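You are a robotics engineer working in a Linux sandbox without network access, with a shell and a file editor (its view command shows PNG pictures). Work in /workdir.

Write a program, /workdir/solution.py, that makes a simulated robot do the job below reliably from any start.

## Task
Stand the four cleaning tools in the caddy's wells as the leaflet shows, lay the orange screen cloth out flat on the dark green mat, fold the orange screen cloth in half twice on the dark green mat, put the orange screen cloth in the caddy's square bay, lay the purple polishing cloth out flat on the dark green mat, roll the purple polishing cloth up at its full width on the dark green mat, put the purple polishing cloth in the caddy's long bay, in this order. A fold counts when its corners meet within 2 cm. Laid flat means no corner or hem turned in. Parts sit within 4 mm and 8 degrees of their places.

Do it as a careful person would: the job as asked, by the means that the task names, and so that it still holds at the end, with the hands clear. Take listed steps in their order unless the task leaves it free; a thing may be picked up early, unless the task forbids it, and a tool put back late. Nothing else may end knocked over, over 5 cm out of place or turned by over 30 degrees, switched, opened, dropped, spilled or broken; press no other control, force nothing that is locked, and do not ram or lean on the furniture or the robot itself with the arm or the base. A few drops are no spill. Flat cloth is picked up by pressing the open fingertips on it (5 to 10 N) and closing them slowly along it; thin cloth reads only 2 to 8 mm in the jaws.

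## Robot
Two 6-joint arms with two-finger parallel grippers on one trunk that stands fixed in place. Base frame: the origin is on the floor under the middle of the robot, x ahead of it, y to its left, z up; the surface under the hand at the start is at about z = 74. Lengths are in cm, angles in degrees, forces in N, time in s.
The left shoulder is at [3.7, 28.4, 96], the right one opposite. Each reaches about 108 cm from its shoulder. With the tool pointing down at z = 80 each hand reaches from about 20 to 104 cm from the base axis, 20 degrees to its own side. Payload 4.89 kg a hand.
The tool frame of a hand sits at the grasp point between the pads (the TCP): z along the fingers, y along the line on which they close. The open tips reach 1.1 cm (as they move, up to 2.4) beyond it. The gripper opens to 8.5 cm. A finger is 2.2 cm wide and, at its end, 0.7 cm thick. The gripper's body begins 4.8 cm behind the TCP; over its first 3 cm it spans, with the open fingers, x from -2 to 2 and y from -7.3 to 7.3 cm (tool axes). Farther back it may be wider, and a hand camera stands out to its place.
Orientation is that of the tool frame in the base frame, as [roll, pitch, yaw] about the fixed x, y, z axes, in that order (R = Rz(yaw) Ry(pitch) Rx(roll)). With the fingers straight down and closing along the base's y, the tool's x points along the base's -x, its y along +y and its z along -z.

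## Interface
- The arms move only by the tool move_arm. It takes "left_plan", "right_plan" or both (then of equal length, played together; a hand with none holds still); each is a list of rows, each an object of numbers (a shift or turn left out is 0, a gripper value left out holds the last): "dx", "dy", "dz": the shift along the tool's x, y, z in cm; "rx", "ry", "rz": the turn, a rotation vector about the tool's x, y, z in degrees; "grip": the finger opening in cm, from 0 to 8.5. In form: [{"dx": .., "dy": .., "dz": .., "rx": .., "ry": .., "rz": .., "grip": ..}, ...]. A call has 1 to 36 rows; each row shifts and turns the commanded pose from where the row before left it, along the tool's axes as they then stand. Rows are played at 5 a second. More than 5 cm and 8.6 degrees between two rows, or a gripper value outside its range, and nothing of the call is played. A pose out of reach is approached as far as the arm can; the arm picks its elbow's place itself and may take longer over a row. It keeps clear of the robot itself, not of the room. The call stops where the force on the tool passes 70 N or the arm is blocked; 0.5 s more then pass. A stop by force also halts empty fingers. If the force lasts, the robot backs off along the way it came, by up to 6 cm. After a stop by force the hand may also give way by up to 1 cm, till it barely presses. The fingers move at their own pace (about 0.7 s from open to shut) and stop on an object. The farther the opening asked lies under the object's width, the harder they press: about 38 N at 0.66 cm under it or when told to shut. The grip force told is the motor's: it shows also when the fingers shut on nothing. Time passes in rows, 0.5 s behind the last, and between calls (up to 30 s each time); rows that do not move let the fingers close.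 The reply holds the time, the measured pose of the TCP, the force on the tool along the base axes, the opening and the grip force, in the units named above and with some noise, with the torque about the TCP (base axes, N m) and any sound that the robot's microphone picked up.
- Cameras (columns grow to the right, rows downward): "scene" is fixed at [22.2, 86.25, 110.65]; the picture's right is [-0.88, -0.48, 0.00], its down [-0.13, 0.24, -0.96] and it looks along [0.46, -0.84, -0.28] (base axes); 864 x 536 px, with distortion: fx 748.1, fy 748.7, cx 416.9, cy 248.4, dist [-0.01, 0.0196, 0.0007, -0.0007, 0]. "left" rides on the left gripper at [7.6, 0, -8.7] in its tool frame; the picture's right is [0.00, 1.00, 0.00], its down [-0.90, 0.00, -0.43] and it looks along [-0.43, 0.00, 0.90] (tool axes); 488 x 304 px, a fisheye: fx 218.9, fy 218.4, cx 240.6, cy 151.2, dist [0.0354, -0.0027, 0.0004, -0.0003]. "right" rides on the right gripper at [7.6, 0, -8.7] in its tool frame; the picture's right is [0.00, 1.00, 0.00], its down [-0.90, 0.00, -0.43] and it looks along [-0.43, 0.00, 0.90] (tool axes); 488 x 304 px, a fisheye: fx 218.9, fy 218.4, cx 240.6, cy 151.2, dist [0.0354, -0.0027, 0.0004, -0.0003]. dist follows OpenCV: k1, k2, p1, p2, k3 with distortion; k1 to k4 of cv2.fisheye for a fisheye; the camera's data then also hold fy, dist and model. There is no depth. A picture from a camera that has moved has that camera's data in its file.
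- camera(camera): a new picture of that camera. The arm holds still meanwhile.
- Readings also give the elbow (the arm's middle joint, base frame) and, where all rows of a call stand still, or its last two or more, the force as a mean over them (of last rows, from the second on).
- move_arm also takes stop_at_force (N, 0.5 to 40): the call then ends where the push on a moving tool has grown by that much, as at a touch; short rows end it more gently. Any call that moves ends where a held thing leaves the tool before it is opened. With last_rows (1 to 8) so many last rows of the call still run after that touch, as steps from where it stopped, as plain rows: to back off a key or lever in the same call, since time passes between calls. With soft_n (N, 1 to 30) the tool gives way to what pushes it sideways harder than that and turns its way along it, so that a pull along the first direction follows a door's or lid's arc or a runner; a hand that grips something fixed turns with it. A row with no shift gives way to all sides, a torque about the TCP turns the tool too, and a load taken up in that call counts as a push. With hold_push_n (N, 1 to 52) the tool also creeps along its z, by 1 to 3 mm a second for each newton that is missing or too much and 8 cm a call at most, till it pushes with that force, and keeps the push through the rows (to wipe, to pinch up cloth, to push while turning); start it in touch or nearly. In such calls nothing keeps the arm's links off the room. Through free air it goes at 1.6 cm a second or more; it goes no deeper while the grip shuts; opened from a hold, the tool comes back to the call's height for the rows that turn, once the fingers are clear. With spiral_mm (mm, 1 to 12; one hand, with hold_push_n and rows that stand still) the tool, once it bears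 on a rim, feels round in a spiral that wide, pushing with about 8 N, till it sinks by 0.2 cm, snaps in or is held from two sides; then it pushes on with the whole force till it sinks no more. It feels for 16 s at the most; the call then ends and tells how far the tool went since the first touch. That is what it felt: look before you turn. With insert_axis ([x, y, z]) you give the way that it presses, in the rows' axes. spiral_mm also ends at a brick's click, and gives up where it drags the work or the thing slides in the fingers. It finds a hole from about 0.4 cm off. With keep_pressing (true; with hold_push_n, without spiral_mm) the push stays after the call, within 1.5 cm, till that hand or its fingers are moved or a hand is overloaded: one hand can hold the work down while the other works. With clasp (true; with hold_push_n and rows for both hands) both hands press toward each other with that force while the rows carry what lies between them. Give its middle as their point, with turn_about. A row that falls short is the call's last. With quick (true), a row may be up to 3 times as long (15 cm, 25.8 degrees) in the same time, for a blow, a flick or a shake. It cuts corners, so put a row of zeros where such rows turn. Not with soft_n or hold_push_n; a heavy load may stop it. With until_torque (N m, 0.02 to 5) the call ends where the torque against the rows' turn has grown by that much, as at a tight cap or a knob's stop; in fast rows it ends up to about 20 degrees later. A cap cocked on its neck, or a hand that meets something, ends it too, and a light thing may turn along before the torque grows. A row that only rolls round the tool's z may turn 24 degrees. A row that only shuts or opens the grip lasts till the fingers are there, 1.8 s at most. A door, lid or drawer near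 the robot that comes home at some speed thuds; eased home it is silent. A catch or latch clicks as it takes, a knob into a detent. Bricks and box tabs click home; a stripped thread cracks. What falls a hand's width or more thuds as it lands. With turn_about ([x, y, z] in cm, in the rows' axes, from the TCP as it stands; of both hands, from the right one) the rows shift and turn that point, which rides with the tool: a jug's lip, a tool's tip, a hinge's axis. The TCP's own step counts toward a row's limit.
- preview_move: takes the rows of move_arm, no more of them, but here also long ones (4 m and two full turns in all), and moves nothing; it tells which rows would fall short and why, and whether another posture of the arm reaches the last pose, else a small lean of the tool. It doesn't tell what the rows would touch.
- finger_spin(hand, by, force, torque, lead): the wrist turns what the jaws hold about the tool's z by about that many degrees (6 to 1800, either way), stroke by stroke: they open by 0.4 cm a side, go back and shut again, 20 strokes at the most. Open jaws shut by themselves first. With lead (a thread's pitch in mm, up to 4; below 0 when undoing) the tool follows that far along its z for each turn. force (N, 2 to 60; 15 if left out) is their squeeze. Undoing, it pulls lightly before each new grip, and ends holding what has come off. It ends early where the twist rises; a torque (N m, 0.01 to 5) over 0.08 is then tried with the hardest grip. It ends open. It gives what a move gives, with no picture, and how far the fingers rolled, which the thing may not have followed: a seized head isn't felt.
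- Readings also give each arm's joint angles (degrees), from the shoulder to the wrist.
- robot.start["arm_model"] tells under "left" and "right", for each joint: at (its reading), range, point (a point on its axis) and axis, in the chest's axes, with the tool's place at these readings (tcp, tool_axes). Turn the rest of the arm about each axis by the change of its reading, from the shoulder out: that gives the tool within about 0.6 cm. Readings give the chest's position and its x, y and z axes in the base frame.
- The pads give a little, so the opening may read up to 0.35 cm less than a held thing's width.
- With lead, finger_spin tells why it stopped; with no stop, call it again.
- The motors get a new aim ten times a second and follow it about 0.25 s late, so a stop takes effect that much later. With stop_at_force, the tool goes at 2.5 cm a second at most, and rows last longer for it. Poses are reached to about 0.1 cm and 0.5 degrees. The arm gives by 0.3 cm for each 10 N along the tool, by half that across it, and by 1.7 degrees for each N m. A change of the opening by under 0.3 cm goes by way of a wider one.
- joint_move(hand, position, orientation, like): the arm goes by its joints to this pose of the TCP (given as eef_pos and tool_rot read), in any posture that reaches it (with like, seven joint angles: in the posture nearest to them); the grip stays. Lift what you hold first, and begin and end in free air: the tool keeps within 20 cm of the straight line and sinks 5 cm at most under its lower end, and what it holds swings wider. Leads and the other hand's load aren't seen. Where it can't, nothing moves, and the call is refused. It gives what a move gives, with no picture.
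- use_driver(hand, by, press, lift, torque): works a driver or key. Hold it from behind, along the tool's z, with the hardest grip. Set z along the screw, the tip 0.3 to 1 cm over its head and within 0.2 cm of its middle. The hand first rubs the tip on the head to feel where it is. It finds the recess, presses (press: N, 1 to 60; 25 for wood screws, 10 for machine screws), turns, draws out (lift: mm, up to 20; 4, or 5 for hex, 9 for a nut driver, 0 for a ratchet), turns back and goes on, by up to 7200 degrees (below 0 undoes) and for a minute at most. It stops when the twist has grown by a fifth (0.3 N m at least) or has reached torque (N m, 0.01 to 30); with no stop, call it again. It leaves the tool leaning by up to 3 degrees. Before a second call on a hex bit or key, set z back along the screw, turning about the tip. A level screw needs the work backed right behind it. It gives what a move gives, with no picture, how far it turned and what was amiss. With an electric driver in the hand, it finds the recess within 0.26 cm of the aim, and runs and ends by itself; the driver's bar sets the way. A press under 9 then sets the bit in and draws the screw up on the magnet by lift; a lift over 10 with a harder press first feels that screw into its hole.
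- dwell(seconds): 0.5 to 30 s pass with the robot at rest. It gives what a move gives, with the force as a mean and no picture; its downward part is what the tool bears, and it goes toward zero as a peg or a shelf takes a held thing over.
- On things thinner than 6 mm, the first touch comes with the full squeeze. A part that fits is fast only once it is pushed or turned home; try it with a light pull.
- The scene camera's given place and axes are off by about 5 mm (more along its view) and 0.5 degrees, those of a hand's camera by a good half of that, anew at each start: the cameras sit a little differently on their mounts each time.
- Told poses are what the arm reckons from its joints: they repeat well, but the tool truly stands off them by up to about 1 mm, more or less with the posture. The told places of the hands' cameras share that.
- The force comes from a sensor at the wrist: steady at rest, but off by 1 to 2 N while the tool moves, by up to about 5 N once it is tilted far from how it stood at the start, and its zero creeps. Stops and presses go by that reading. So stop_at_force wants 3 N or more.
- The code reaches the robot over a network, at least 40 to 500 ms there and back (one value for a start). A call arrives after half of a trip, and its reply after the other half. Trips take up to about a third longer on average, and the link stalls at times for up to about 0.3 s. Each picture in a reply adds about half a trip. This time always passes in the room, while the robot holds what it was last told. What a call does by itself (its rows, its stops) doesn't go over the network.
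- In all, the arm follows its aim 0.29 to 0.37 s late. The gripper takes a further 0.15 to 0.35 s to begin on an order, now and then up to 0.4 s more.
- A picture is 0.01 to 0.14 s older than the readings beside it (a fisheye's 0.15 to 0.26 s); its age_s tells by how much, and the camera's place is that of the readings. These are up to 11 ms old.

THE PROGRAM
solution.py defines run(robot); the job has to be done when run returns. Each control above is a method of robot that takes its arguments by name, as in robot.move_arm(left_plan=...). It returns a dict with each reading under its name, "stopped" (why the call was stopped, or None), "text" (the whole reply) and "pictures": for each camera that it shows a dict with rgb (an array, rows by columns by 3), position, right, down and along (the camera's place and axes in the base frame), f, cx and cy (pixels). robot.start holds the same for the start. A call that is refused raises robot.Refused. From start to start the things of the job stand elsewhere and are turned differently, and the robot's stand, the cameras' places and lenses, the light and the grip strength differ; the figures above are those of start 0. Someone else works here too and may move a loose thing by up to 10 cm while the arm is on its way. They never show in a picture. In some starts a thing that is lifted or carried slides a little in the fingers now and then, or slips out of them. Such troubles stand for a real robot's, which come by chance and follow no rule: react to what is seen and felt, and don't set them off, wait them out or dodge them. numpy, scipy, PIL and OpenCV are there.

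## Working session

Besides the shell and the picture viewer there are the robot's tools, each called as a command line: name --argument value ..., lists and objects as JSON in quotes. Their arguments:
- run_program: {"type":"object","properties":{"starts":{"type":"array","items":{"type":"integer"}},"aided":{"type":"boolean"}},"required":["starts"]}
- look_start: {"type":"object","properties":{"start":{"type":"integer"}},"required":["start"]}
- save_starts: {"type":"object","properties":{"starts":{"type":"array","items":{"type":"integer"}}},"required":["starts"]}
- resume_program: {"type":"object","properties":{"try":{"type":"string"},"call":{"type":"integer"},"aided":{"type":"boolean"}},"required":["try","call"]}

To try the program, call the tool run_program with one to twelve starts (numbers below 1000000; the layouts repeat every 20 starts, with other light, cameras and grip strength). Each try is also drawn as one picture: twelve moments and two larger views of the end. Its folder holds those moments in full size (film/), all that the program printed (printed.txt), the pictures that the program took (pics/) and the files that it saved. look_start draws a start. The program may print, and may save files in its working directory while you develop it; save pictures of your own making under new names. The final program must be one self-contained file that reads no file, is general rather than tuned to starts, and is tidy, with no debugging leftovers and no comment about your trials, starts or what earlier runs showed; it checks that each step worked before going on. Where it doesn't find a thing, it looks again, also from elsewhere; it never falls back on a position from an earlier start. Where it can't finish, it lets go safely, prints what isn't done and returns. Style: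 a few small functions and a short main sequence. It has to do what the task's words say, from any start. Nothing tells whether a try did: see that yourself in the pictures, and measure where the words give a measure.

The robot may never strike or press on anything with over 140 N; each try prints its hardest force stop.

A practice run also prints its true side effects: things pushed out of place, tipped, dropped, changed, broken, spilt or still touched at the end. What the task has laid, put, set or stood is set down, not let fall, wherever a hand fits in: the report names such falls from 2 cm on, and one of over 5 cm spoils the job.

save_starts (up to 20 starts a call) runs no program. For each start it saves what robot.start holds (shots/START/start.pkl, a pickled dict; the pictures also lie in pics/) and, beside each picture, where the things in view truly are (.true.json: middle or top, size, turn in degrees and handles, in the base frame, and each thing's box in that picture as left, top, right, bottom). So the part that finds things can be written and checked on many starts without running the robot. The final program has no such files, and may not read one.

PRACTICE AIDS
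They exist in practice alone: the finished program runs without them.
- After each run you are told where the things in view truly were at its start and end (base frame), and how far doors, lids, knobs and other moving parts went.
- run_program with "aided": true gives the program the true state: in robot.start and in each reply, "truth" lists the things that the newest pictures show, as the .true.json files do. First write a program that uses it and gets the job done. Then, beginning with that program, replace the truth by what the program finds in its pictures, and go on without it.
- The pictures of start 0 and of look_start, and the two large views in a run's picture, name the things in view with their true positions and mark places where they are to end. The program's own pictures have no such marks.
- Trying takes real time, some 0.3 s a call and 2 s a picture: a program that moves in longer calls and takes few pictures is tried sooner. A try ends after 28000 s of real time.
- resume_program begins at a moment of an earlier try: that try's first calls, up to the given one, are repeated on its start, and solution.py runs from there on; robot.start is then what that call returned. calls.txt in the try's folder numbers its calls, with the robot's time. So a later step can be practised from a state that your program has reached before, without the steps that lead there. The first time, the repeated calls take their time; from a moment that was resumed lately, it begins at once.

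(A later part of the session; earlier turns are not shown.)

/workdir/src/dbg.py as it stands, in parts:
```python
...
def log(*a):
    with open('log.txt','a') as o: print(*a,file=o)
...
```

run_program --starts '[0,1,2,3,4,5,6,7,8,9,10,11]' --aided true

```text
start 0: the program ran to its end; ended at 1448 s after 569 calls; force stops 0; side effects: none; picture: runs/028_start0/film.png
truly, at the start (base frame, cm): cleaning caddy middle [68.2, -45.0, 75.7], turned 48.0 degrees; swab tube middle [59.6, -15.4, 78.2], turned -163.0 degrees; screen cleaner bottle middle [75.0, 1.6, 80.2], turned -169.0 degrees; keyboard brush middle [66.7, -21.4, 80.0], turned -119.0 degrees; air blower middle [75.6, -7.4, 80.3], turned 142.0 degrees; orange screen cloth middle [55.5, 38.3, 75.9], its own corners [[58.2, 39.1, 74.1], [61.3, 30.7, 74.1], [55.3, 28.0, 77.8], [46.9, 48.0, 74.2]], 31% lying open; dark green mat top [64.8, 2.0, 74.0], turned -90.0 degrees; caddy's square bay top [70.1, -52.5, 74.4], turned 48.0 degrees; purple polishing cloth middle [86.5, 33.8, 75.8], its own corners [[82.1, 31.4, 74.1], [86.7, 22.9, 74.1], [93.9, 29.3, 74.3], [84.5, 34.3, 78.7]], 28% lying open
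truly, at the end (base frame, cm): cleaning caddy middle [68.2, -45.0, 75.7], turned 47.0 degrees; swab tube middle [60.0, -46.0, 78.6], turned -160.0 degrees; screen cleaner bottle middle [52.3, -44.0, 80.6], turned -170.0 degrees; keyboard brush middle [65.5, -39.9, 80.4], turned -118.0 degrees; air blower middle [58.1, -38.5, 80.7], turned 132.0 degrees; orange screen cloth middle [71.5, -51.9, 75.4], its own corners [[62.9, -54.0, 75.0], [64.3, -50.4, 74.5], [63.5, -54.7, 74.5], [62.8, -54.5, 75.0]], 27% lying open; dark green mat top [64.8, 2.0, 74.0], turned -90.0 degrees; caddy's square bay top [70.0, -52.4, 74.4], turned 47.0 degrees; purple polishing cloth middle [74.2, -38.6, 76.5], its own corners [[68.1, -34.6, 74.5], [74.9, -46.8, 77.0], [80.2, -47.7, 76.9], [68.2, -32.5, 75.2]], 19% lying open; caddy's long bay top [74.1, -38.5, 74.4], turned 47.0 degrees; leaflet middle [100.1, -10.9, 87.3], turned -90.0 degrees

start 1: the program ran to its end; ended at 1163 s after 512 calls; force stops 0; side effects: none; picture: runs/028_start1/film.png
truly, at the start (base frame, cm): cleaning caddy middle [79.8, -43.9, 75.7], turned 26.0 degrees; swab tube middle [76.2, -18.6, 78.2], turned 27.0 degrees; screen cleaner bottle middle [69.8, -4.2, 80.2], turned -138.0 degrees; keyboard brush middle [65.6, -19.6, 80.0], turned -68.0 degrees; air blower middle [81.3, -11.4, 80.3], turned 174.0 degrees; orange screen cloth middle [68.9, 36.1, 76.7], its own corners [[69.9, 37.5, 74.1], [72.6, 29.4, 74.1], [74.0, 28.1, 74.1], [63.6, 41.3, 76.3]], 15% lying open; dark green mat top [74.8, 2.0, 74.0], turned -90.0 degrees; caddy's square bay top [78.9, -51.5, 74.4], turned 26.0 degrees; purple polishing cloth middle [89.1, 42.1, 75.8], its own corners [[83.8,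 39.5, 74.1], [88.1, 31.8, 76.5], [95.6, 36.1, 74.2], [89.2, 51.7, 74.1]], 31% lying open; caddy's long bay top [87.7, -40.1, 74.4], turned 26.0 degrees
truly, at the end (base frame, cm): cleaning caddy middle [79.7, -43.8, 75.7], turned 26.0 degrees; swab tube middle [71.7, -41.7, 78.6], turned 27.0 degrees; screen cleaner bottle middle [65.3, -37.0, 80.6], turned -138.0 degrees; keyboard brush middle [79.1, -38.0, 80.4], turned -68.0 degrees; orange screen cloth middle [77.1, -52.6, 75.7], its own corners [[85.2, -53.7, 74.8], [78.4, -59.8, 75.5], [82.4, -58.9, 74.9], [85.6, -54.4, 74.7]], 26% lying open; dark green mat top [74.8, 2.0, 74.0], turned -90.0 degrees; caddy's square bay top [78.8, -51.4, 74.4], turned 26.0 degrees; purple polishing cloth middle [69.6, -34.9, 79.3], its own corners [[70.0, -33.9, 77.6], [67.5, -41.5, 75.4], [75.9, -38.5, 74.5], [71.9, -28.1, 74.1]], 19% lying open; caddy's long bay top [87.6, -39.9, 74.4], turned 26.0 degrees

start 2: the program ran to its end; ended at 1203 s after 480 calls; force stops 0; side effects: none; picture: runs/028_start2/film.png
truly, at the start (base frame, cm): cleaning caddy middle [73.5, -53.9, 75.7], turned -83.0 degrees; swab tube middle [74.9, -35.2, 78.2], turned 59.0 degrees; screen cleaner bottle middle [56.1, -11.0, 80.2], turned 67.0 degrees; keyboard brush middle [62.3, -25.3, 80.0], turned -96.0 degrees; air blower middle [75.1, -11.6, 80.3], turned 6.0 degrees; orange screen cloth middle [60.1, 30.3, 75.9], its own corners [[62.0, 32.5, 74.1], [66.4, 24.0, 74.1], [60.7, 19.6, 78.1], [50.6, 35.0, 74.1]], 31% lying open; dark green mat top [69.8, -3.0, 74.0], turned -90.0 degrees; caddy's square bay top [66.7, -50.6, 74.4], turned -83.0 degrees; purple polishing cloth middle [82.9, 28.0, 75.7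], its own corners [[78.0, 26.1, 74.1], [80.6, 16.6, 74.1], [89.4, 21.3, 75.1], [85.7, 34.3, 74.1]], 32% lying open; caddy's long bay top [74.6, -62.6, 74.4], turned -83.0 degrees
truly, at the end (base frame, cm): cleaning caddy middle [73.5, -53.9, 75.7], turned -83.0 degrees; swab tube middle [78.1, -47.1, 78.6], turned 59.0 degrees; screen cleaner bottle middle [84.6, -42.4, 80.6], turned 67.0 degrees; keyboard brush middle [79.1, -55.2, 80.4], turned -97.0 degrees; air blower middle [85.0, -50.3, 80.7], turned 36.0 degrees; orange screen cloth middle [63.1, -51.1, 75.9], its own corners [[57.1, -59.5, 74.2], [59.7, -58.2, 74.7], [71.5, -54.4, 74.5], [73.5, -54.8, 74.6]], 33% lying open; dark green mat top [69.8, -3.0, 74.0], turned -90.0 degrees; caddy's square bay top [66.7, -50.6, 74.4], turned -83.0 degrees; purple polishing cloth middle [65.2, -3.3, 74.8], its own corners [[58.1, 12.3, 75.6], [67.1, 14.2, 75.0], [78.8, -17.7, 74.1], [59.1, -18.7, 74.1]], 60% lying open; caddy's long bay top [74.6, -62.6, 74.4], turned -83.0 degrees

start 3: the program ran to its end; ended at 1181 s after 446 calls; force stops 0; side effects: none; picture: runs/028_start3/film.png
truly, at the start (base frame, cm): cleaning caddy middle [65.0, -50.5, 75.7], turned -11.0 degrees; swab tube middle [56.2, -8.7, 78.2], turned -101.0 degrees; screen cleaner bottle middle [44.2, -15.2, 80.2], turned -6.0 degrees; keyboard brush middle [63.8, -26.7, 80.0], turned -86.0 degrees; air blower middle [60.2, -18.9, 80.3], turned -165.0 degrees; orange screen cloth middle [53.6, 33.8, 76.2], its own corners [[56.2, 34.4, 74.1], [57.6, 26.8, 74.1], [57.4, 25.1, 74.1], [46.6, 41.1, 74.1]], 20% lying open; dark green mat top [59.8, -3.0, 74.0], turned -90.0 degrees; caddy's square bay top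 [59.7, -56.0, 74.4], turned -11.0 degrees; purple polishing cloth middle [81.8, 25.9, 75.8], its own corners [[75.7, 25.4, 74.1], [76.1, 15.3, 74.1], [85.3, 16.9, 74.1], [88.4, 30.3, 74.5]], 34% lying open; caddy's long bay top [73.6, -52.1, 74.4], turned -11.0 degrees; leaflet middle [93.7, -28.0, 87.3], turned -95.0 degrees
truly, at the end (base frame, cm): cleaning caddy middle [65.0, -50.5, 75.7], turned -11.0 degrees; swab tube middle [59.8, -44.1, 78.6], turned -100.0 degrees; screen cleaner bottle middle [57.4, -36.6, 80.6], turned -17.0 degrees; keyboard brush middle [67.9, -45.5, 80.4], turned -87.0 degrees; air blower middle [65.1, -38.5, 80.7], turned 175.0 degrees; orange screen cloth middle [58.6, -55.1, 75.2], its own corners [[60.7, -64.2, 74.8], [62.4, -60.3, 75.0], [65.1, -61.0, 75.5], [64.6, -62.2, 75.3]], 28% lying open; dark green mat top [59.8, -3.0, 74.0], turned -90.0 degrees; caddy's square bay top [59.7, -56.0, 74.4], turned -11.0 degrees; purple polishing cloth middle [65.3, -3.5, 74.5], its own corners [[70.1, -24.9, 75.2], [56.5, -9.7, 74.1], [71.1, 18.0, 74.1], [59.0, 3.4, 74.2]], 53% lying open; caddy's long bay top [73.6, -52.1, 74.4], turned -11.0 degrees

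start 4: the program ran to its end; ended at 1156 s after 426 calls; force stops 0; side effects: none; picture: runs/028_start4/film.png
truly, at the start (base frame, cm): cleaning caddy middle [78.3, -47.0, 75.7], turned 3.0 degrees; swab tube middle [59.9, -19.0, 78.2], turned -124.0 degrees; screen cleaner bottle middle [65.7, -10.1, 80.2], turned -139.0 degrees; keyboard brush middle [60.9, -28.4, 80.0], turned -51.0 degrees; air blower middle [78.0, -5.3, 80.3], turned -49.0 degrees; orange screen cloth middle [64.0, 30.2, 76.1], its own corners [[66.3, 29.8, 74.1], [65.4, 21.4, 74.1], [64.4, 19.7, 74.1], [57.3, 38.8, 74.1]], 26% lying open; dark green mat top [69.8, -3.0, 74.0], turned -90.0 degrees; caddy's square bay top [74.5, -53.6, 74.4], turned 3.0 degrees; purple polishing cloth middle [85.0, 31.0, 75.8], its own corners [[81.0, 29.3, 74.1], [84.3, 19.6, 74.1], [89.9, 25.6, 76.0], [88.1, 40.0, 74.1]], 29% lying open; caddy's long bay top [87.1, -46.5, 74.4], turned 3.0 degrees
truly, at the end (base frame, cm): cleaning caddy middle [78.3, -47.0, 75.7], turned 3.0 degrees; swab tube middle [71.8, -41.9, 78.6], turned -124.0 degrees; screen cleaner bottle middle [67.7, -35.3, 80.6], turned -139.0 degrees; keyboard brush middle [80.0, -41.5, 80.4], turned -51.0 degrees; air blower middle [75.7, -35.2, 80.7], turned -49.0 degrees; orange screen cloth middle [74.2, -52.6, 75.2], its own corners [[83.3, -54.1, 77.1], [80.3, -56.8, 75.9], [79.3, -59.2, 74.5], [79.1, -59.4, 75.3]], 29% lying open; dark green mat top [69.8, -3.0, 74.0], turned -90.0 degrees; caddy's square bay top [74.5, -53.6, 74.4], turned 3.0 degrees; purple polishing cloth middle [66.9, 4.5, 74.7], its own corners [[86.9, 7.6, 74.1], [73.7, 5.5, 74.1], [47.4, 4.2, 74.3], [59.2, 7.5, 74.1]],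 50% lying open; caddy's long bay top [87.1, -46.5, 74.4], turned 3.0 degrees

start 5: the program ran to its end; ended at 1267 s after 535 calls; force stops 0; side effects: none; picture: runs/028_start5/film.png
truly, at the start (base frame, cm): cleaning caddy middle [81.5, -47.1, 75.7], turned -174.0 degrees; swab tube middle [74.7, -9.8, 78.2], turned -79.0 degrees; screen cleaner bottle middle [97.3, 1.0, 80.2], turned -20.0 degrees; keyboard brush middle [69.9, -23.9, 80.0], turned -108.0 degrees; air blower middle [88.6, -18.0, 80.3], turned 109.0 degrees; orange screen cloth middle [67.9, 26.1, 76.0], its own corners [[70.0, 27.3, 74.4], [70.0, 18.8, 74.1], [71.7, 15.9, 77.0], [59.0, 32.8, 74.2]], 26% lying open; dark green mat top [74.8, 2.0, 74.0], turned -90.0 degrees; caddy's square bay top [85.0, -40.3, 74.4], turned -174.0 degrees; purple polishing cloth middle [94.8, 34.0, 75.7], its own corners [[88.1, 33.0, 74.1], [90.5, 22.8, 74.1], [98.5, 25.4, 74.9], [96.9, 35.8, 79.7]], 34% lying open; caddy's long bay top [72.8, -48.1, 74.4], turned -174.0 degrees
truly, at the end (base frame, cm): cleaning caddy middle [81.5, -47.1, 75.7], turned -174.0 degrees; swab tube middle [88.3, -51.7, 78.6], turned -79.0 degrees; screen cleaner bottle middle [92.8, -58.2, 80.6], turned -39.0 degrees; keyboard brush middle [80.1, -52.7, 80.4], turned -108.0 degrees; air blower middle [84.9, -58.6, 80.7], turned 109.0 degrees; orange screen cloth middle [83.8, -39.4, 75.5], its own corners [[86.7, -46.7, 74.5], [89.2, -42.1, 74.5], [91.5, -44.3, 74.7], [88.1, -45.9, 75.2]], 28% lying open; dark green mat top [74.8, 2.0, 74.0], turned -90.0 degrees; caddy's square bay top [85.0, -40.3, 74.4], turned -174.0 degrees; purple polishing cloth middle [71.7, 18.8, 75.2], its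 own corners [[67.9, 5.3, 74.1], [70.6, 3.1, 74.1], [69.3, 26.0, 74.9], [69.3, 28.3, 75.2]], 40% lying open; caddy's long bay top [72.8, -48.1, 74.4], turned -174.0 degrees

start 6: the program ran to its end; ended at 1202 s after 461 calls; force stops 0; side effects: none; picture: runs/028_start6/film.png
truly, at the start (base frame, cm): cleaning caddy middle [56.6, -46.6, 75.7], turned -126.0 degrees; swab tube middle [46.9, -5.4, 78.2], turned 106.0 degrees; screen cleaner bottle middle [63.6, -13.6, 80.2], turned 27.0 degrees; keyboard brush middle [43.9, -21.9, 80.0], turned -63.0 degrees; air blower middle [64.3, 8.2, 80.3], turned -87.0 degrees; orange screen cloth middle [45.6, 26.4, 76.1], its own corners [[48.2, 26.7, 74.1], [45.8, 18.7, 74.1], [48.2, 16.8, 74.1], [39.9, 35.7, 74.1]], 23% lying open; dark green mat top [54.8, 2.0, 74.0], turned -90.0 degrees; caddy's square bay top [53.9, -39.5, 74.4], turned -126.0 degrees; purple polishing cloth middle [68.0, 31.7, 75.9], its own corners [[63.9, 30.1, 74.1], [67.4, 20.6, 74.3], [73.2, 26.0, 76.0], [68.1, 41.2, 76.5]], 28% lying open; caddy's long bay top [51.5, -53.7, 74.4], turned -126.0 degrees; leaflet middle [90.3, -26.1, 87.3], turned -87.0 degrees
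truly, at the end (base frame, cm): cleaning caddy middle [56.6, -46.6, 75.7], turned -126.0 degrees; swab tube middle [64.6, -44.8, 78.6], turned 98.0 degrees; screen cleaner bottle middle [72.6, -45.9, 80.6], turned 27.0 degrees; keyboard brush middle [59.7, -51.4, 80.4], turned -63.0 degrees; air blower middle [67.3, -52.0, 80.7], turned -97.0 degrees; orange screen cloth middle [54.2, -39.0, 75.7], its own corners [[59.0, -44.6, 75.4], [59.9, -46.0, 75.7], [54.4, -47.2, 74.9], [53.1, -46.8, 74.9]], 23% lying open; dark green mat top [54.8, 2.0, 74.0], turned -90.0 degrees; caddy's square bay top [53.9, -39.5, 74.4], turned -126.0 degrees; purple polishing cloth middle [60.3, 4.8, 74.6], its own corners [[49.2, 14.0, 74.1], [67.4, 12.5, 74.1], [70.5, -11.7, 74.4], [50.3, -10.4, 74.1]], 71% lying open; caddy's long bay top [51.5, -53.7, 74.4], turned -126.0 degrees

start 7: the program ran to its end; ended at 898 s after 393 calls; force stops 7, the hardest at 114 N; side effects: case cloth on the floor; picture: runs/028_start7/film.png
truly, at the start (base frame, cm): cleaning caddy middle [61.0, -35.4, 75.7], turned -109.0 degrees; swab tube middle [62.9, 6.6, 78.2], turned 144.0 degrees; screen cleaner bottle middle [41.5, -13.8, 80.2], turned -135.0 degrees; keyboard brush middle [55.9, -8.4, 80.0], turned -77.0 degrees; air blower middle [75.5, 14.3, 80.3], turned -41.0 degrees; orange screen cloth middle [50.4, 41.8, 76.0], its own corners [[53.0, 43.0, 74.1], [54.8, 34.8, 74.1], [51.3, 31.0, 77.7], [42.7, 48.5, 74.1]], 30% lying open; dark green mat top [54.8, 12.0, 74.0], turned -90.0 degrees; caddy's square bay top [56.4, -29.3, 74.4], turned -109.0 degrees; purple polishing cloth middle [74.0, 49.7, 75.8], its own corners [[68.7, 49.0, 74.1], [72.3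, 38.8, 74.1], [78.4, 43.1, 74.8], [80.6, 57.9, 74.1]], 29% lying open; caddy's long bay top [58.2, -43.7, 74.4], turned -109.0 degrees; leaflet middle [92.2, -10.0, 87.3], turned -90.0 degrees
truly, at the end (base frame, cm): cleaning caddy middle [61.0, -35.4, 75.7], turned -109.0 degrees; swab tube middle [68.1, -31.2, 78.6], turned 144.0 degrees; screen cleaner bottle middle [76.0, -29.9, 80.6], turned -135.0 degrees; keyboard brush middle [65.4, -39.0, 80.4], turned -77.0 degrees; air blower middle [72.8, -37.3, 80.7], turned -40.0 degrees; orange screen cloth middle [46.5, 21.0, 75.4], its own corners [[38.6, 15.3, 74.1], [46.3, 23.7, 74.9], [47.1, 31.2, 75.4], [49.8, 21.9, 75.4]], 21% lying open; dark green mat top [54.8, 12.0, 74.0], turned -90.0 degrees; caddy's square bay top [56.4, -29.3, 74.4], turned -109.0 degrees; purple polishing cloth middle [30.8, 28.2, 1.3], its own corners [[24.2, 44.2, 1.4], [17.3, 30.9, 2.6], [45.1, 19.1, 0.7], [30.0, 18.6, 2.9]], 39% lying open

start 8: the program ran to its end; ended at 245 s after 139 calls; force stops 0; side effects: none; picture: runs/028_start8/film.png
truly, at the start (base frame, cm): cleaning caddy middle [62.7, -36.7, 75.7], turned -172.0 degrees; swab tube middle [76.2, -16.3, 78.2], turned -56.0 degrees; screen cleaner bottle middle [64.4, 6.5, 80.2], turned 0.0 degrees; keyboard brush middle [62.3, -14.1, 80.0], turned -79.0 degrees; air blower middle [47.6, -10.6, 80.3], turned -88.0 degrees; orange screen cloth middle [55.4, 34.0, 76.3], its own corners [[57.3, 34.7, 74.1], [61.0, 27.7, 74.1], [52.3, 24.3, 74.1], [53.4, 41.4, 74.1]], 22% lying open; dark green mat top [59.8, 7.0, 74.0], turned -90.0 degrees; caddy's square bay top [66.0, -29.8, 74.4], turned -172.0 degrees; purple polishing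 cloth middle [78.5, 41.3, 75.8], its own corners [[74.4, 37.8, 74.1], [80.7, 29.9, 74.3], [85.7, 36.6, 74.3], [78.2, 52.3, 74.1]], 31% lying open; caddy's long bay top [54.0, -37.9, 74.4], turned -172.0 degrees; leaflet middle [93.1, -23.1, 87.3], turned -81.0 degrees
truly, at the end (base frame, cm): cleaning caddy middle [62.7, -36.7, 75.7], turned -172.0 degrees; swab tube middle [69.6, -41.3, 78.6], turned -56.0 degrees; screen cleaner bottle middle [74.4, -47.6, 80.6], turned 0.0 degrees; keyboard brush middle [45.5, 7.2, 80.0], turned -44.0 degrees; air blower middle [47.6, -10.6, 80.3], turned -88.0 degrees; orange screen cloth middle [55.4, 34.0, 76.3], its own corners [[57.3, 34.7, 74.1], [61.0, 27.7, 74.1], [52.3, 24.3, 74.1], [53.4, 41.4, 74.1]], 22% lying open; dark green mat top [59.8, 7.0, 74.0], turned -90.0 degrees; caddy's square bay top [66.0, -29.8, 74.4], turned -172.0 degrees; purple polishing cloth middle [78.5, 41.3, 75.8], its own corners [[74.4, 37.8, 74.1], [80.7, 29.9, 74.3], [85.7, 36.6, 74.3], [78.2, 52.3, 74.1]], 31% lying open; caddy's long bay top [54.0, -37.9, 74.4], turned -172.0 degrees; leaflet middle [93.1, -23.1, 87.3], turned -81.0 degrees

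start 9: the program ran to its end; ended at 1513 s after 632 calls; force stops 0; side effects: none; picture: runs/028_start9/film.png
truly, at the start (base frame, cm): cleaning caddy middle [72.6, -38.5, 75.7], turned 42.0 degrees; swab tube middle [73.7, 8.4, 78.2], turned -65.0 degrees; screen cleaner bottle middle [87.1, -6.2, 80.2], turned -12.0 degrees; keyboard brush middle [66.5, -14.4, 80.0], turned -122.0 degrees; air blower middle [92.3, -12.8, 80.3], turned -95.0 degrees; orange screen cloth middle [62.6, 47.3, 76.0], its own corners [[64.3, 49.6, 74.1], [68.8, 41.8, 74.1], [69.0, 38.3, 76.2], [52.9, 51.4, 74.1]], 27% lying open; dark green mat top [69.8, 12.0, 74.0], turned -90.0 degrees; caddy's square bay top [73.7, -46.1, 74.4], turned 42.0 degrees; purple polishing cloth middle [86.8, 42.4, 75.7], its own corners [[81.3, 42.2, 74.1], [84.4, 32.5, 74.1], [90.2, 34.7, 75.4], [93.2, 49.5, 74.1]], 29% lying open; caddy's long bay top [79.1, -32.6, 74.4], turned 42.0 degrees
truly, at the end (base frame, cm): cleaning caddy middle [72.6, -38.5, 75.7], turned 42.0 degrees; swab tube middle [64.5, -38.7, 78.6], turned -64.0 degrees; screen cleaner bottle middle [56.8, -35.9, 80.6], turned -11.0 degrees; keyboard brush middle [70.4, -33.1, 80.4], turned -122.0 degrees; air blower middle [63.1, -31.2, 80.7], turned -104.0 degrees; orange screen cloth middle [74.6, -46.1, 77.0], its own corners [[67.1, -43.5, 74.5], [70.4, -45.0, 74.9], [75.1, -51.2, 76.2], [68.7, -47.8, 75.1]], 21% lying open; dark green mat top [69.8, 12.0, 74.0], turned -90.0 degrees; caddy's square bay top [73.7, -46.1, 74.4], turned 42.0 degrees; purple polishing cloth middle [70.4, 5.4, 75.8], its own corners [[76.1, -1.9, 74.2], [69.6, 13.5, 74.1], [67.6, 15.7, 75.0], [67.7, -2.1,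 75.9]], 23% lying open; caddy's long bay top [79.1, -32.6, 74.4], turned 42.0 degrees; leaflet middle [106.8, -6.7, 87.3], turned -90.0 degrees

start 10: the program ran to its end; ended at 1385 s after 568 calls; force stops 0; side effects: none; picture: runs/028_start10/film.png
truly, at the start (base frame, cm): cleaning caddy middle [77.5, -52.0, 75.7], turned 75.0 degrees; swab tube middle [74.0, -17.6, 78.2], turned 89.0 degrees; screen cleaner bottle middle [67.9, -13.0, 80.2], turned -8.0 degrees; keyboard brush middle [74.0, -29.0, 80.0], turned -90.0 degrees; air blower middle [83.9, -13.8, 80.3], turned 35.0 degrees; orange screen cloth middle [63.6, 32.0, 76.2], its own corners [[64.7, 33.2, 74.1], [67.5, 25.5, 74.1], [67.2, 22.1, 77.2], [54.8, 38.3, 74.1]], 24% lying open; dark green mat top [69.8, -3.0, 74.0], turned -90.0 degrees; caddy's square bay top [82.6, -57.7, 74.4], turned 75.0 degrees; purple polishing cloth middle [84.3, 31.5, 75.6], its own corners [[77.8, 29.9, 74.1], [80.9, 20.4, 76.2], [88.5, 22.2, 74.3], [94.4, 39.7, 74.1]], 36% lying open; caddy's long bay top [79.8, -43.6, 74.4], turned 75.0 degrees
truly, at the end (base frame, cm): cleaning caddy middle [77.7, -51.9, 75.7], turned 74.0 degrees; swab tube middle [70.8, -56.5, 78.6], turned 89.0 degrees; screen cleaner bottle middle [63.0, -58.3, 80.6], turned -5.0 degrees; keyboard brush middle [73.0, -48.5, 80.4], turned -90.0 degrees; air blower middle [65.8, -50.7, 80.7], turned 45.0 degrees; orange screen cloth middle [83.3, -56.5, 75.5], its own corners [[77.7, -61.8, 75.7], [74.5, -57.4, 74.9], [74.7, -59.5, 75.1], [78.6, -60.5, 74.7]], 28% lying open; dark green mat top [69.8, -3.0, 74.0], turned -90.0 degrees; caddy's square bay top [82.7, -57.6, 74.4], turned 74.0 degrees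; purple polishing cloth middle [80.5, -43.3, 76.2], its own corners [[74.0, -44.2, 74.5], [83.7, -49.8, 74.9], [88.8, -48.4, 74.7], [73.9, -42.0, 75.2]], 18% lying open; caddy's long bay top [80.0, -43.4, 74.4], turned 74.0 degrees; leaflet middle [107.2, -25.0, 87.3], turned -90.0 degrees

start 11: the program ran to its end; ended at 1403 s after 597 calls; force stops 0; side effects: none; picture: runs/028_start11/film.png
truly, at the start (base frame, cm): cleaning caddy middle [78.9, -41.0, 75.7], turned -127.0 degrees; swab tube middle [76.4, -4.2, 78.2], turned -86.0 degrees; screen cleaner bottle middle [85.9, -13.7, 80.2], turned -130.0 degrees; keyboard brush middle [69.8, -14.8, 80.0], turned -68.0 degrees; air blower middle [85.3, 8.1, 80.3], turned 76.0 degrees; orange screen cloth middle [68.4, 44.4, 76.4], its own corners [[70.6, 43.8, 74.1], [66.9, 36.2, 74.1], [64.7, 37.5, 74.8], [61.9, 53.6, 74.2]], 19% lying open; dark green mat top [74.8, 7.0, 74.0], turned -90.0 degrees; caddy's square bay top [76.3, -33.9, 74.4], turned -127.0 degrees; purple polishing cloth middle [91.3, 37.1, 76.0], its own corners [[88.4, 34.1, 74.1], [92.3, 27.8, 74.9], [99.1, 33.6, 74.1], [89.4, 36.1, 78.0]], 22% lying open; caddy's long bay top [73.6, -48.1, 74.4], turned -127.0 degrees
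truly, at the end (base frame, cm): cleaning caddy middle [78.4, -41.2, 75.7], turned -128.0 degrees; swab tube middle [86.4, -39.5, 78.6], turned -87.0 degrees; screen cleaner bottle middle [94.3, -40.8, 80.6], turned -131.0 degrees; keyboard brush middle [81.3, -46.1, 80.4], turned -70.0 degrees; air blower middle [88.9, -46.9, 80.7], turned 28.0 degrees; orange screen cloth middle [66.8, 3.0, 75.8], its own corners [[66.3, 5.2, 74.3], [69.2, 1.6, 76.3], [71.9, 1.0, 74.1], [70.2, 1.6, 74.1]], 23% lying open; dark green mat top [74.8, 7.0, 74.0], turned -90.0 degrees; caddy's square bay top [75.9, -33.9, 74.4], turned -128.0 degrees; purple polishing cloth middle [70.1, -45.7, 76.8], its own corners [[78.1, -47.8, 75.2], [65.5, -41.5, 74.7], [67.1, -48.5, 75.3], [75.2, -51.7, 74.5]], 14% lying open; caddy's long bay top [73.0, -48.1, 74.4], turned -128.0 degrees
truly, parts that move: right top drawer slides from 0 (shut) to 340 (open) mm: 0 at the start, 0 to 0 on the way, 0 at the end
```

```bash
cd /workdir; cat > sm.py <<'E'
import sys,re,glob
# one-line-per-start summary
for d in sorted(glob.glob(f'runs/{sys.argv[1]}_*'),key=lambda d:int(d.split('start')[1])):
    o=[];last=''
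    for l in open(d+'/log.txt'):
        m=re.match(r'\[(\d+)s/\d+ p(\d+)\] (.*)',l)
        if 'CRASH' in l or 'Error' in l or 'Failed:' in l: o.append(l.strip()[:80])
        if not m: continue
        t,p,r=m.groups()
        if r.startswith(('orange','purple')): w=r.split(); last=f"{w[1][1:-1]}/{w[2][1:] if w[2][0]=='0' else w[2]}"
        elif r.startswith('ACT folded') or r.startswith('ACT bay'): o.append(r.split()[1]+re.sub(r'\s+',' ',(re.search(r'TF (\[.*\])',r) or [0,r[4:]])[1]))
        elif r.startswith('ACT rolled'): o.append(r[4:])
        elif r.startswith('ACT'): o.append(f"{last} {r.split()[1]}"); last=''
        elif r.startswith('ends'): o.append('/'.join(str(round(x)) for x in eval(r[5:r.index(']')+1])))
        elif r.startswith(('TOOLS','FLAT','STOWED','DONE','fallen','moved','slide')): o.append(f"{last} <{t}s p{p} {r[:12]}>"); last=''
    print(d.split('start')[1]+':',' '.join(o),f'END {t}')
E
python3 sm.py 028
```

```text
0:  <210s p35 TOOLS done> 14.8/.32 open 17.5/.32 open 5.6/.8 lay 3.5/.88 drag 2.6/.92 smooth 2.6/.92 drag 2.9/.91 smooth 2.6/.91 lay 0.5/1.0 <580s p52 FLAT 1.0> folded[ 0.3 0.9 25.8 25.9 26.4 26.5] folded[1.4 2.3 2.3 2.3 2.8 3.6] bay[0.5 0.9 1. 3.9 4.4 4.4]  <716s p62 STOWED True> 22.2/.28 open 11.3/.53 open 6.2/.85 lay 2.5/.97 drag 1.8/.98 smooth 1.7/.97 drag 2.5/.96 smooth 1.1/.99 lay 2.9/.95 <1185s p84 FLAT 0.95> 33/34 28/28 22/23 18/19 15/15 10/10 6/6 rolled 5.98 25.97 bay[0.5 0.9 1. 3.9 4.4 4.4]  <1448s p111 STOWED False> END 1448
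1:  <185s p35 TOOLS done> 22.7/.17 open 19.2/.37 open 15.3/.57 lay 3.7/.93 drag 1.1/1.01 smooth 3.0/.93 drag 1.2/.98 smooth 0.6/.99 <520s p55 FLAT 0.99> folded[ 0.3 1.5 25. 25.1 26.5 26.5] folded[0.2 1.8 1.8 1.9 2. 2.7] bay[0.8 4.1 5.5 5.9 9. 9.2]  <638s p65 STOWED True> 21.3/.28 open 9.9/.61 lay 8.1/.82 lay 4.1/.9 lay 2.3/.96 drag 1.6/1.01 smooth 2.6/.95 drag 1.2/.98 smooth 1.2/.97 lay 4.3/.93 drag 2.8/.95 smooth 1.6/.96 drag 1.3/.99 smooth 25.1/.17 <1163s p98 FLAT 0.17> END 1163
2:  <174s p35 TOOLS done> 17.5/.32 open 2.2/.91 drag 0.8/1.0 <360s p44 FLAT 1.0> folded[ 1.2 1.5 25.4 25.5 26.6 26.7] folded[1. 1.1 1.8 1.8 2.2 2.7] bay[ 2. 2.9 12.4 14.2 15.3 17.1]  <468s p54 STOWED False> 21.2/.28 open 17.5/.28 open 17.7/.4 open 18.8/.39 open 18.4/.24 open 8.4/.61 <1202s p85 FLAT 0.61> END 1202
3:  <188s p35 TOOLS done> 20.7/.2 open 14.8/.47 open 10.0/.7 lay 2.7/.91 drag 1.5/.98 smooth 1.5/.98 drag 0.6/1.02 <523s p52 FLAT 1.02> folded[ 0.7 1.8 24.9 25.7 26.7 27.4] folded[1.1 2.4 2.5 2.9 3.4 3.6] bay[1.3 2.8 2.9 4.3 4.4 5.5]  <652s p62 STOWED False> 21.3/.31 open 20.5/.33 open 12.6/.46 open 9.1/.69 open 13.7/.52 <1181s p85 FLAT 0.52> END 1181
4:  <203s p35 TOOLS done> 19.5/.27 open 17.5/.47 open 12.4/.6 lay 6.2/.7 lay 3.0/.91 drag 0.7/1.01 <565s p52 FLAT 1.01> folded[ 1.2 1.4 25.2 25.2 26. 26.2] folded[1.1 3.3 3.3 4.1 4.7 5.7] bay[0.8 2.9 3. 4.2 7. 7. ]  <701s p62 STOWED False> 22.0/.27 open 5.8/.8 lay 1.7/.98 lay 1.7/.95 lay 3.9/.93 lay 3.1/.91 lay 4.5/.86 lay 4.4/.83 lay 5.3/.82 lay 3.3/.96 lay 13.7/.49 <1156s p83 FLAT 0.49> END 1156
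5:  <183s p35 TOOLS done> 20.3/.27 open 4.7/.9 drag 3.3/.97 smooth 8.0/.77 lay 1.0/.99 drag 1.3/1.01 smooth 2.5/.92 drag 1.1/.98 smooth 2.7/.92 lay 2.7/.93 drag 1.3/1.01 smooth 1.1/.97 drag 0.4/1.0 <548s p56 FLAT 1.0> folded[ 1.3 3.8 24.6 25.8 26.7 27.9] folded[0.5 0.6 1.1 3.6 4.1 4.5] bay[1.8 3.2 3.8 4. 5.2 5.4]  <661s p66 STOWED False> 21.1/.32 open 10.0/.61 lay 1.1/.99 lay 3.7/.94 lay 3.2/.98 drag 2.6/1.0 smooth 4.3/.91 drag 2.8/.99 smooth 3.6/.93 lay 5.8/.88 drag 4.6/.91 smooth 3.2/.95 drag 3.6/.95 smooth 12.8/.47 open 14.4/.39 <1266s p94 FLAT 0.39> END 1266
6:  <182s p35 TOOLS done> 20.1/.23 open 8.8/.66 lay 9.7/.62 open 11.4/.64 lay 12.7/.59 open 4.9/.77 lay 3.0/.91 drag 1.2/.99 smooth 3.1/.89 drag 1.1/.97 <671s p59 FLAT 0.97> folded[ 1.2 2.7 24.9 25.9 25.9 26.8] folded[1.3 1.4 1.6 1.8 2.2 2.6] bay[1.4 1.7 5.3 5.7 6.3 6.9]  <806s p69 STOWED False> 23.3/.27 open 14.3/.45 open 10.2/.68 lay 8.8/.75 lay 9.8/.71 <1202s p86 FLAT 0.71> END 1202
7:  <183s p35 TOOLS done> 17.9/.31 open CRASH Traceback (most recent call last): <run_path>.Failed: the orange screen cloth was not found 21.5/.27 open 24.3/.22 open 22.6/.21 open 27.4/.2 open 26.2/.24 open CRASH Traceback (most recent call last): <run_path>.Failed: the purple polishing cloth was not found END 868
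8:  <158s p27 fallen keybo> CRASH Traceback (most recent call last): <run_path>.Failed: the keyboard brush was not found END 168
9:  <198s p35 TOOLS done> 16.6/.27 open 20.6/.34 open 21.3/.28 open 6.4/.68 lay 7.0/.65 open 17.4/.5 <686s p58 FLAT 0.5> 23.3/.27 open 2.2/.94 drag 2.1/.98 smooth 2.7/.92 lay 2.8/.89 drag 1.1/.99 smooth 1.4/.97 drag 1.6/.99 smooth 2.9/.91 lay 4.2/.89 drag 1.5/.96 smooth 2.9/.94 drag 3.1/.93 smooth 1.3/.98 lay 3.4/.93 drag 0.8/.98 <1144s p79 FLAT 0.98> 30/30 25/25 24/24 23/24 20/21 18/18 14/13 10/10 10/11 11/11 10/10 rolled 10.37 25.41 bay[ 3.3 3.6 4.6 7.3 7.9 11.2]  <1513s p119 STOWED False> END 1513
10:  <199s p35 TOOLS done> 21.8/.25 open 5.9/.83 lay 1.5/.99 drag 1.3/1.01 smooth 0.8/1.01 <383s p45 FLAT 1.01> folded[ 0.8 2.2 24.5 24.6 26.1 26.3] folded[1. 1.8 2. 2.1 2.1 2.3] bay[1.9 2.1 3.8 4. 5.1 5.5]  <512s p55 STOWED False> 20.2/.33 open 15.6/.5 open 13.6/.55 open 10.6/.62 lay 1.0/.99 lay 2.0/.95 lay 1.9/.97 drag 0.6/1.0 centre 0.6/1.0 centre 0.3/1.01 centre 0.2/1.01 centre 0.2/1.01 <1158s p87 FLAT 1.01> 30/29 25/26 22/22 18/18 14/14 10/9 6/6 rolled 6.23 25.83 bay[1.9 2.1 3.8 4. 5.1 5.5]  <1385s p114 STOWED False> END 1385
11:  <195s p35 TOOLS done> 18.3/.2 open 18.3/.34 open 4.1/.83 lay 4.0/.8 lay 6.8/.76 lay 5.6/.81 lay 2.4/.96 drag 2.4/.98 smooth 20.5/.16 open 22.0/.14 <720s p70 FLAT 0.14> bay[2.3 2.5 5.9 6.8 7.5 8.8]  <740s p72 STOWED False> 26.2/.21 open 21.3/.38 open 15.8/.41 open 10.9/.6 lay 1.8/.96 lay 1.9/.94 <1170s p93 FLAT 0.94> 32/28 25/22 19/16 14/10 10/5 8/0 rolled 7.88 13.36 bay[1.8 2.4 3.5 5. 5.3 7. ]  <1403s p118 STOWED False> END 1403
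```

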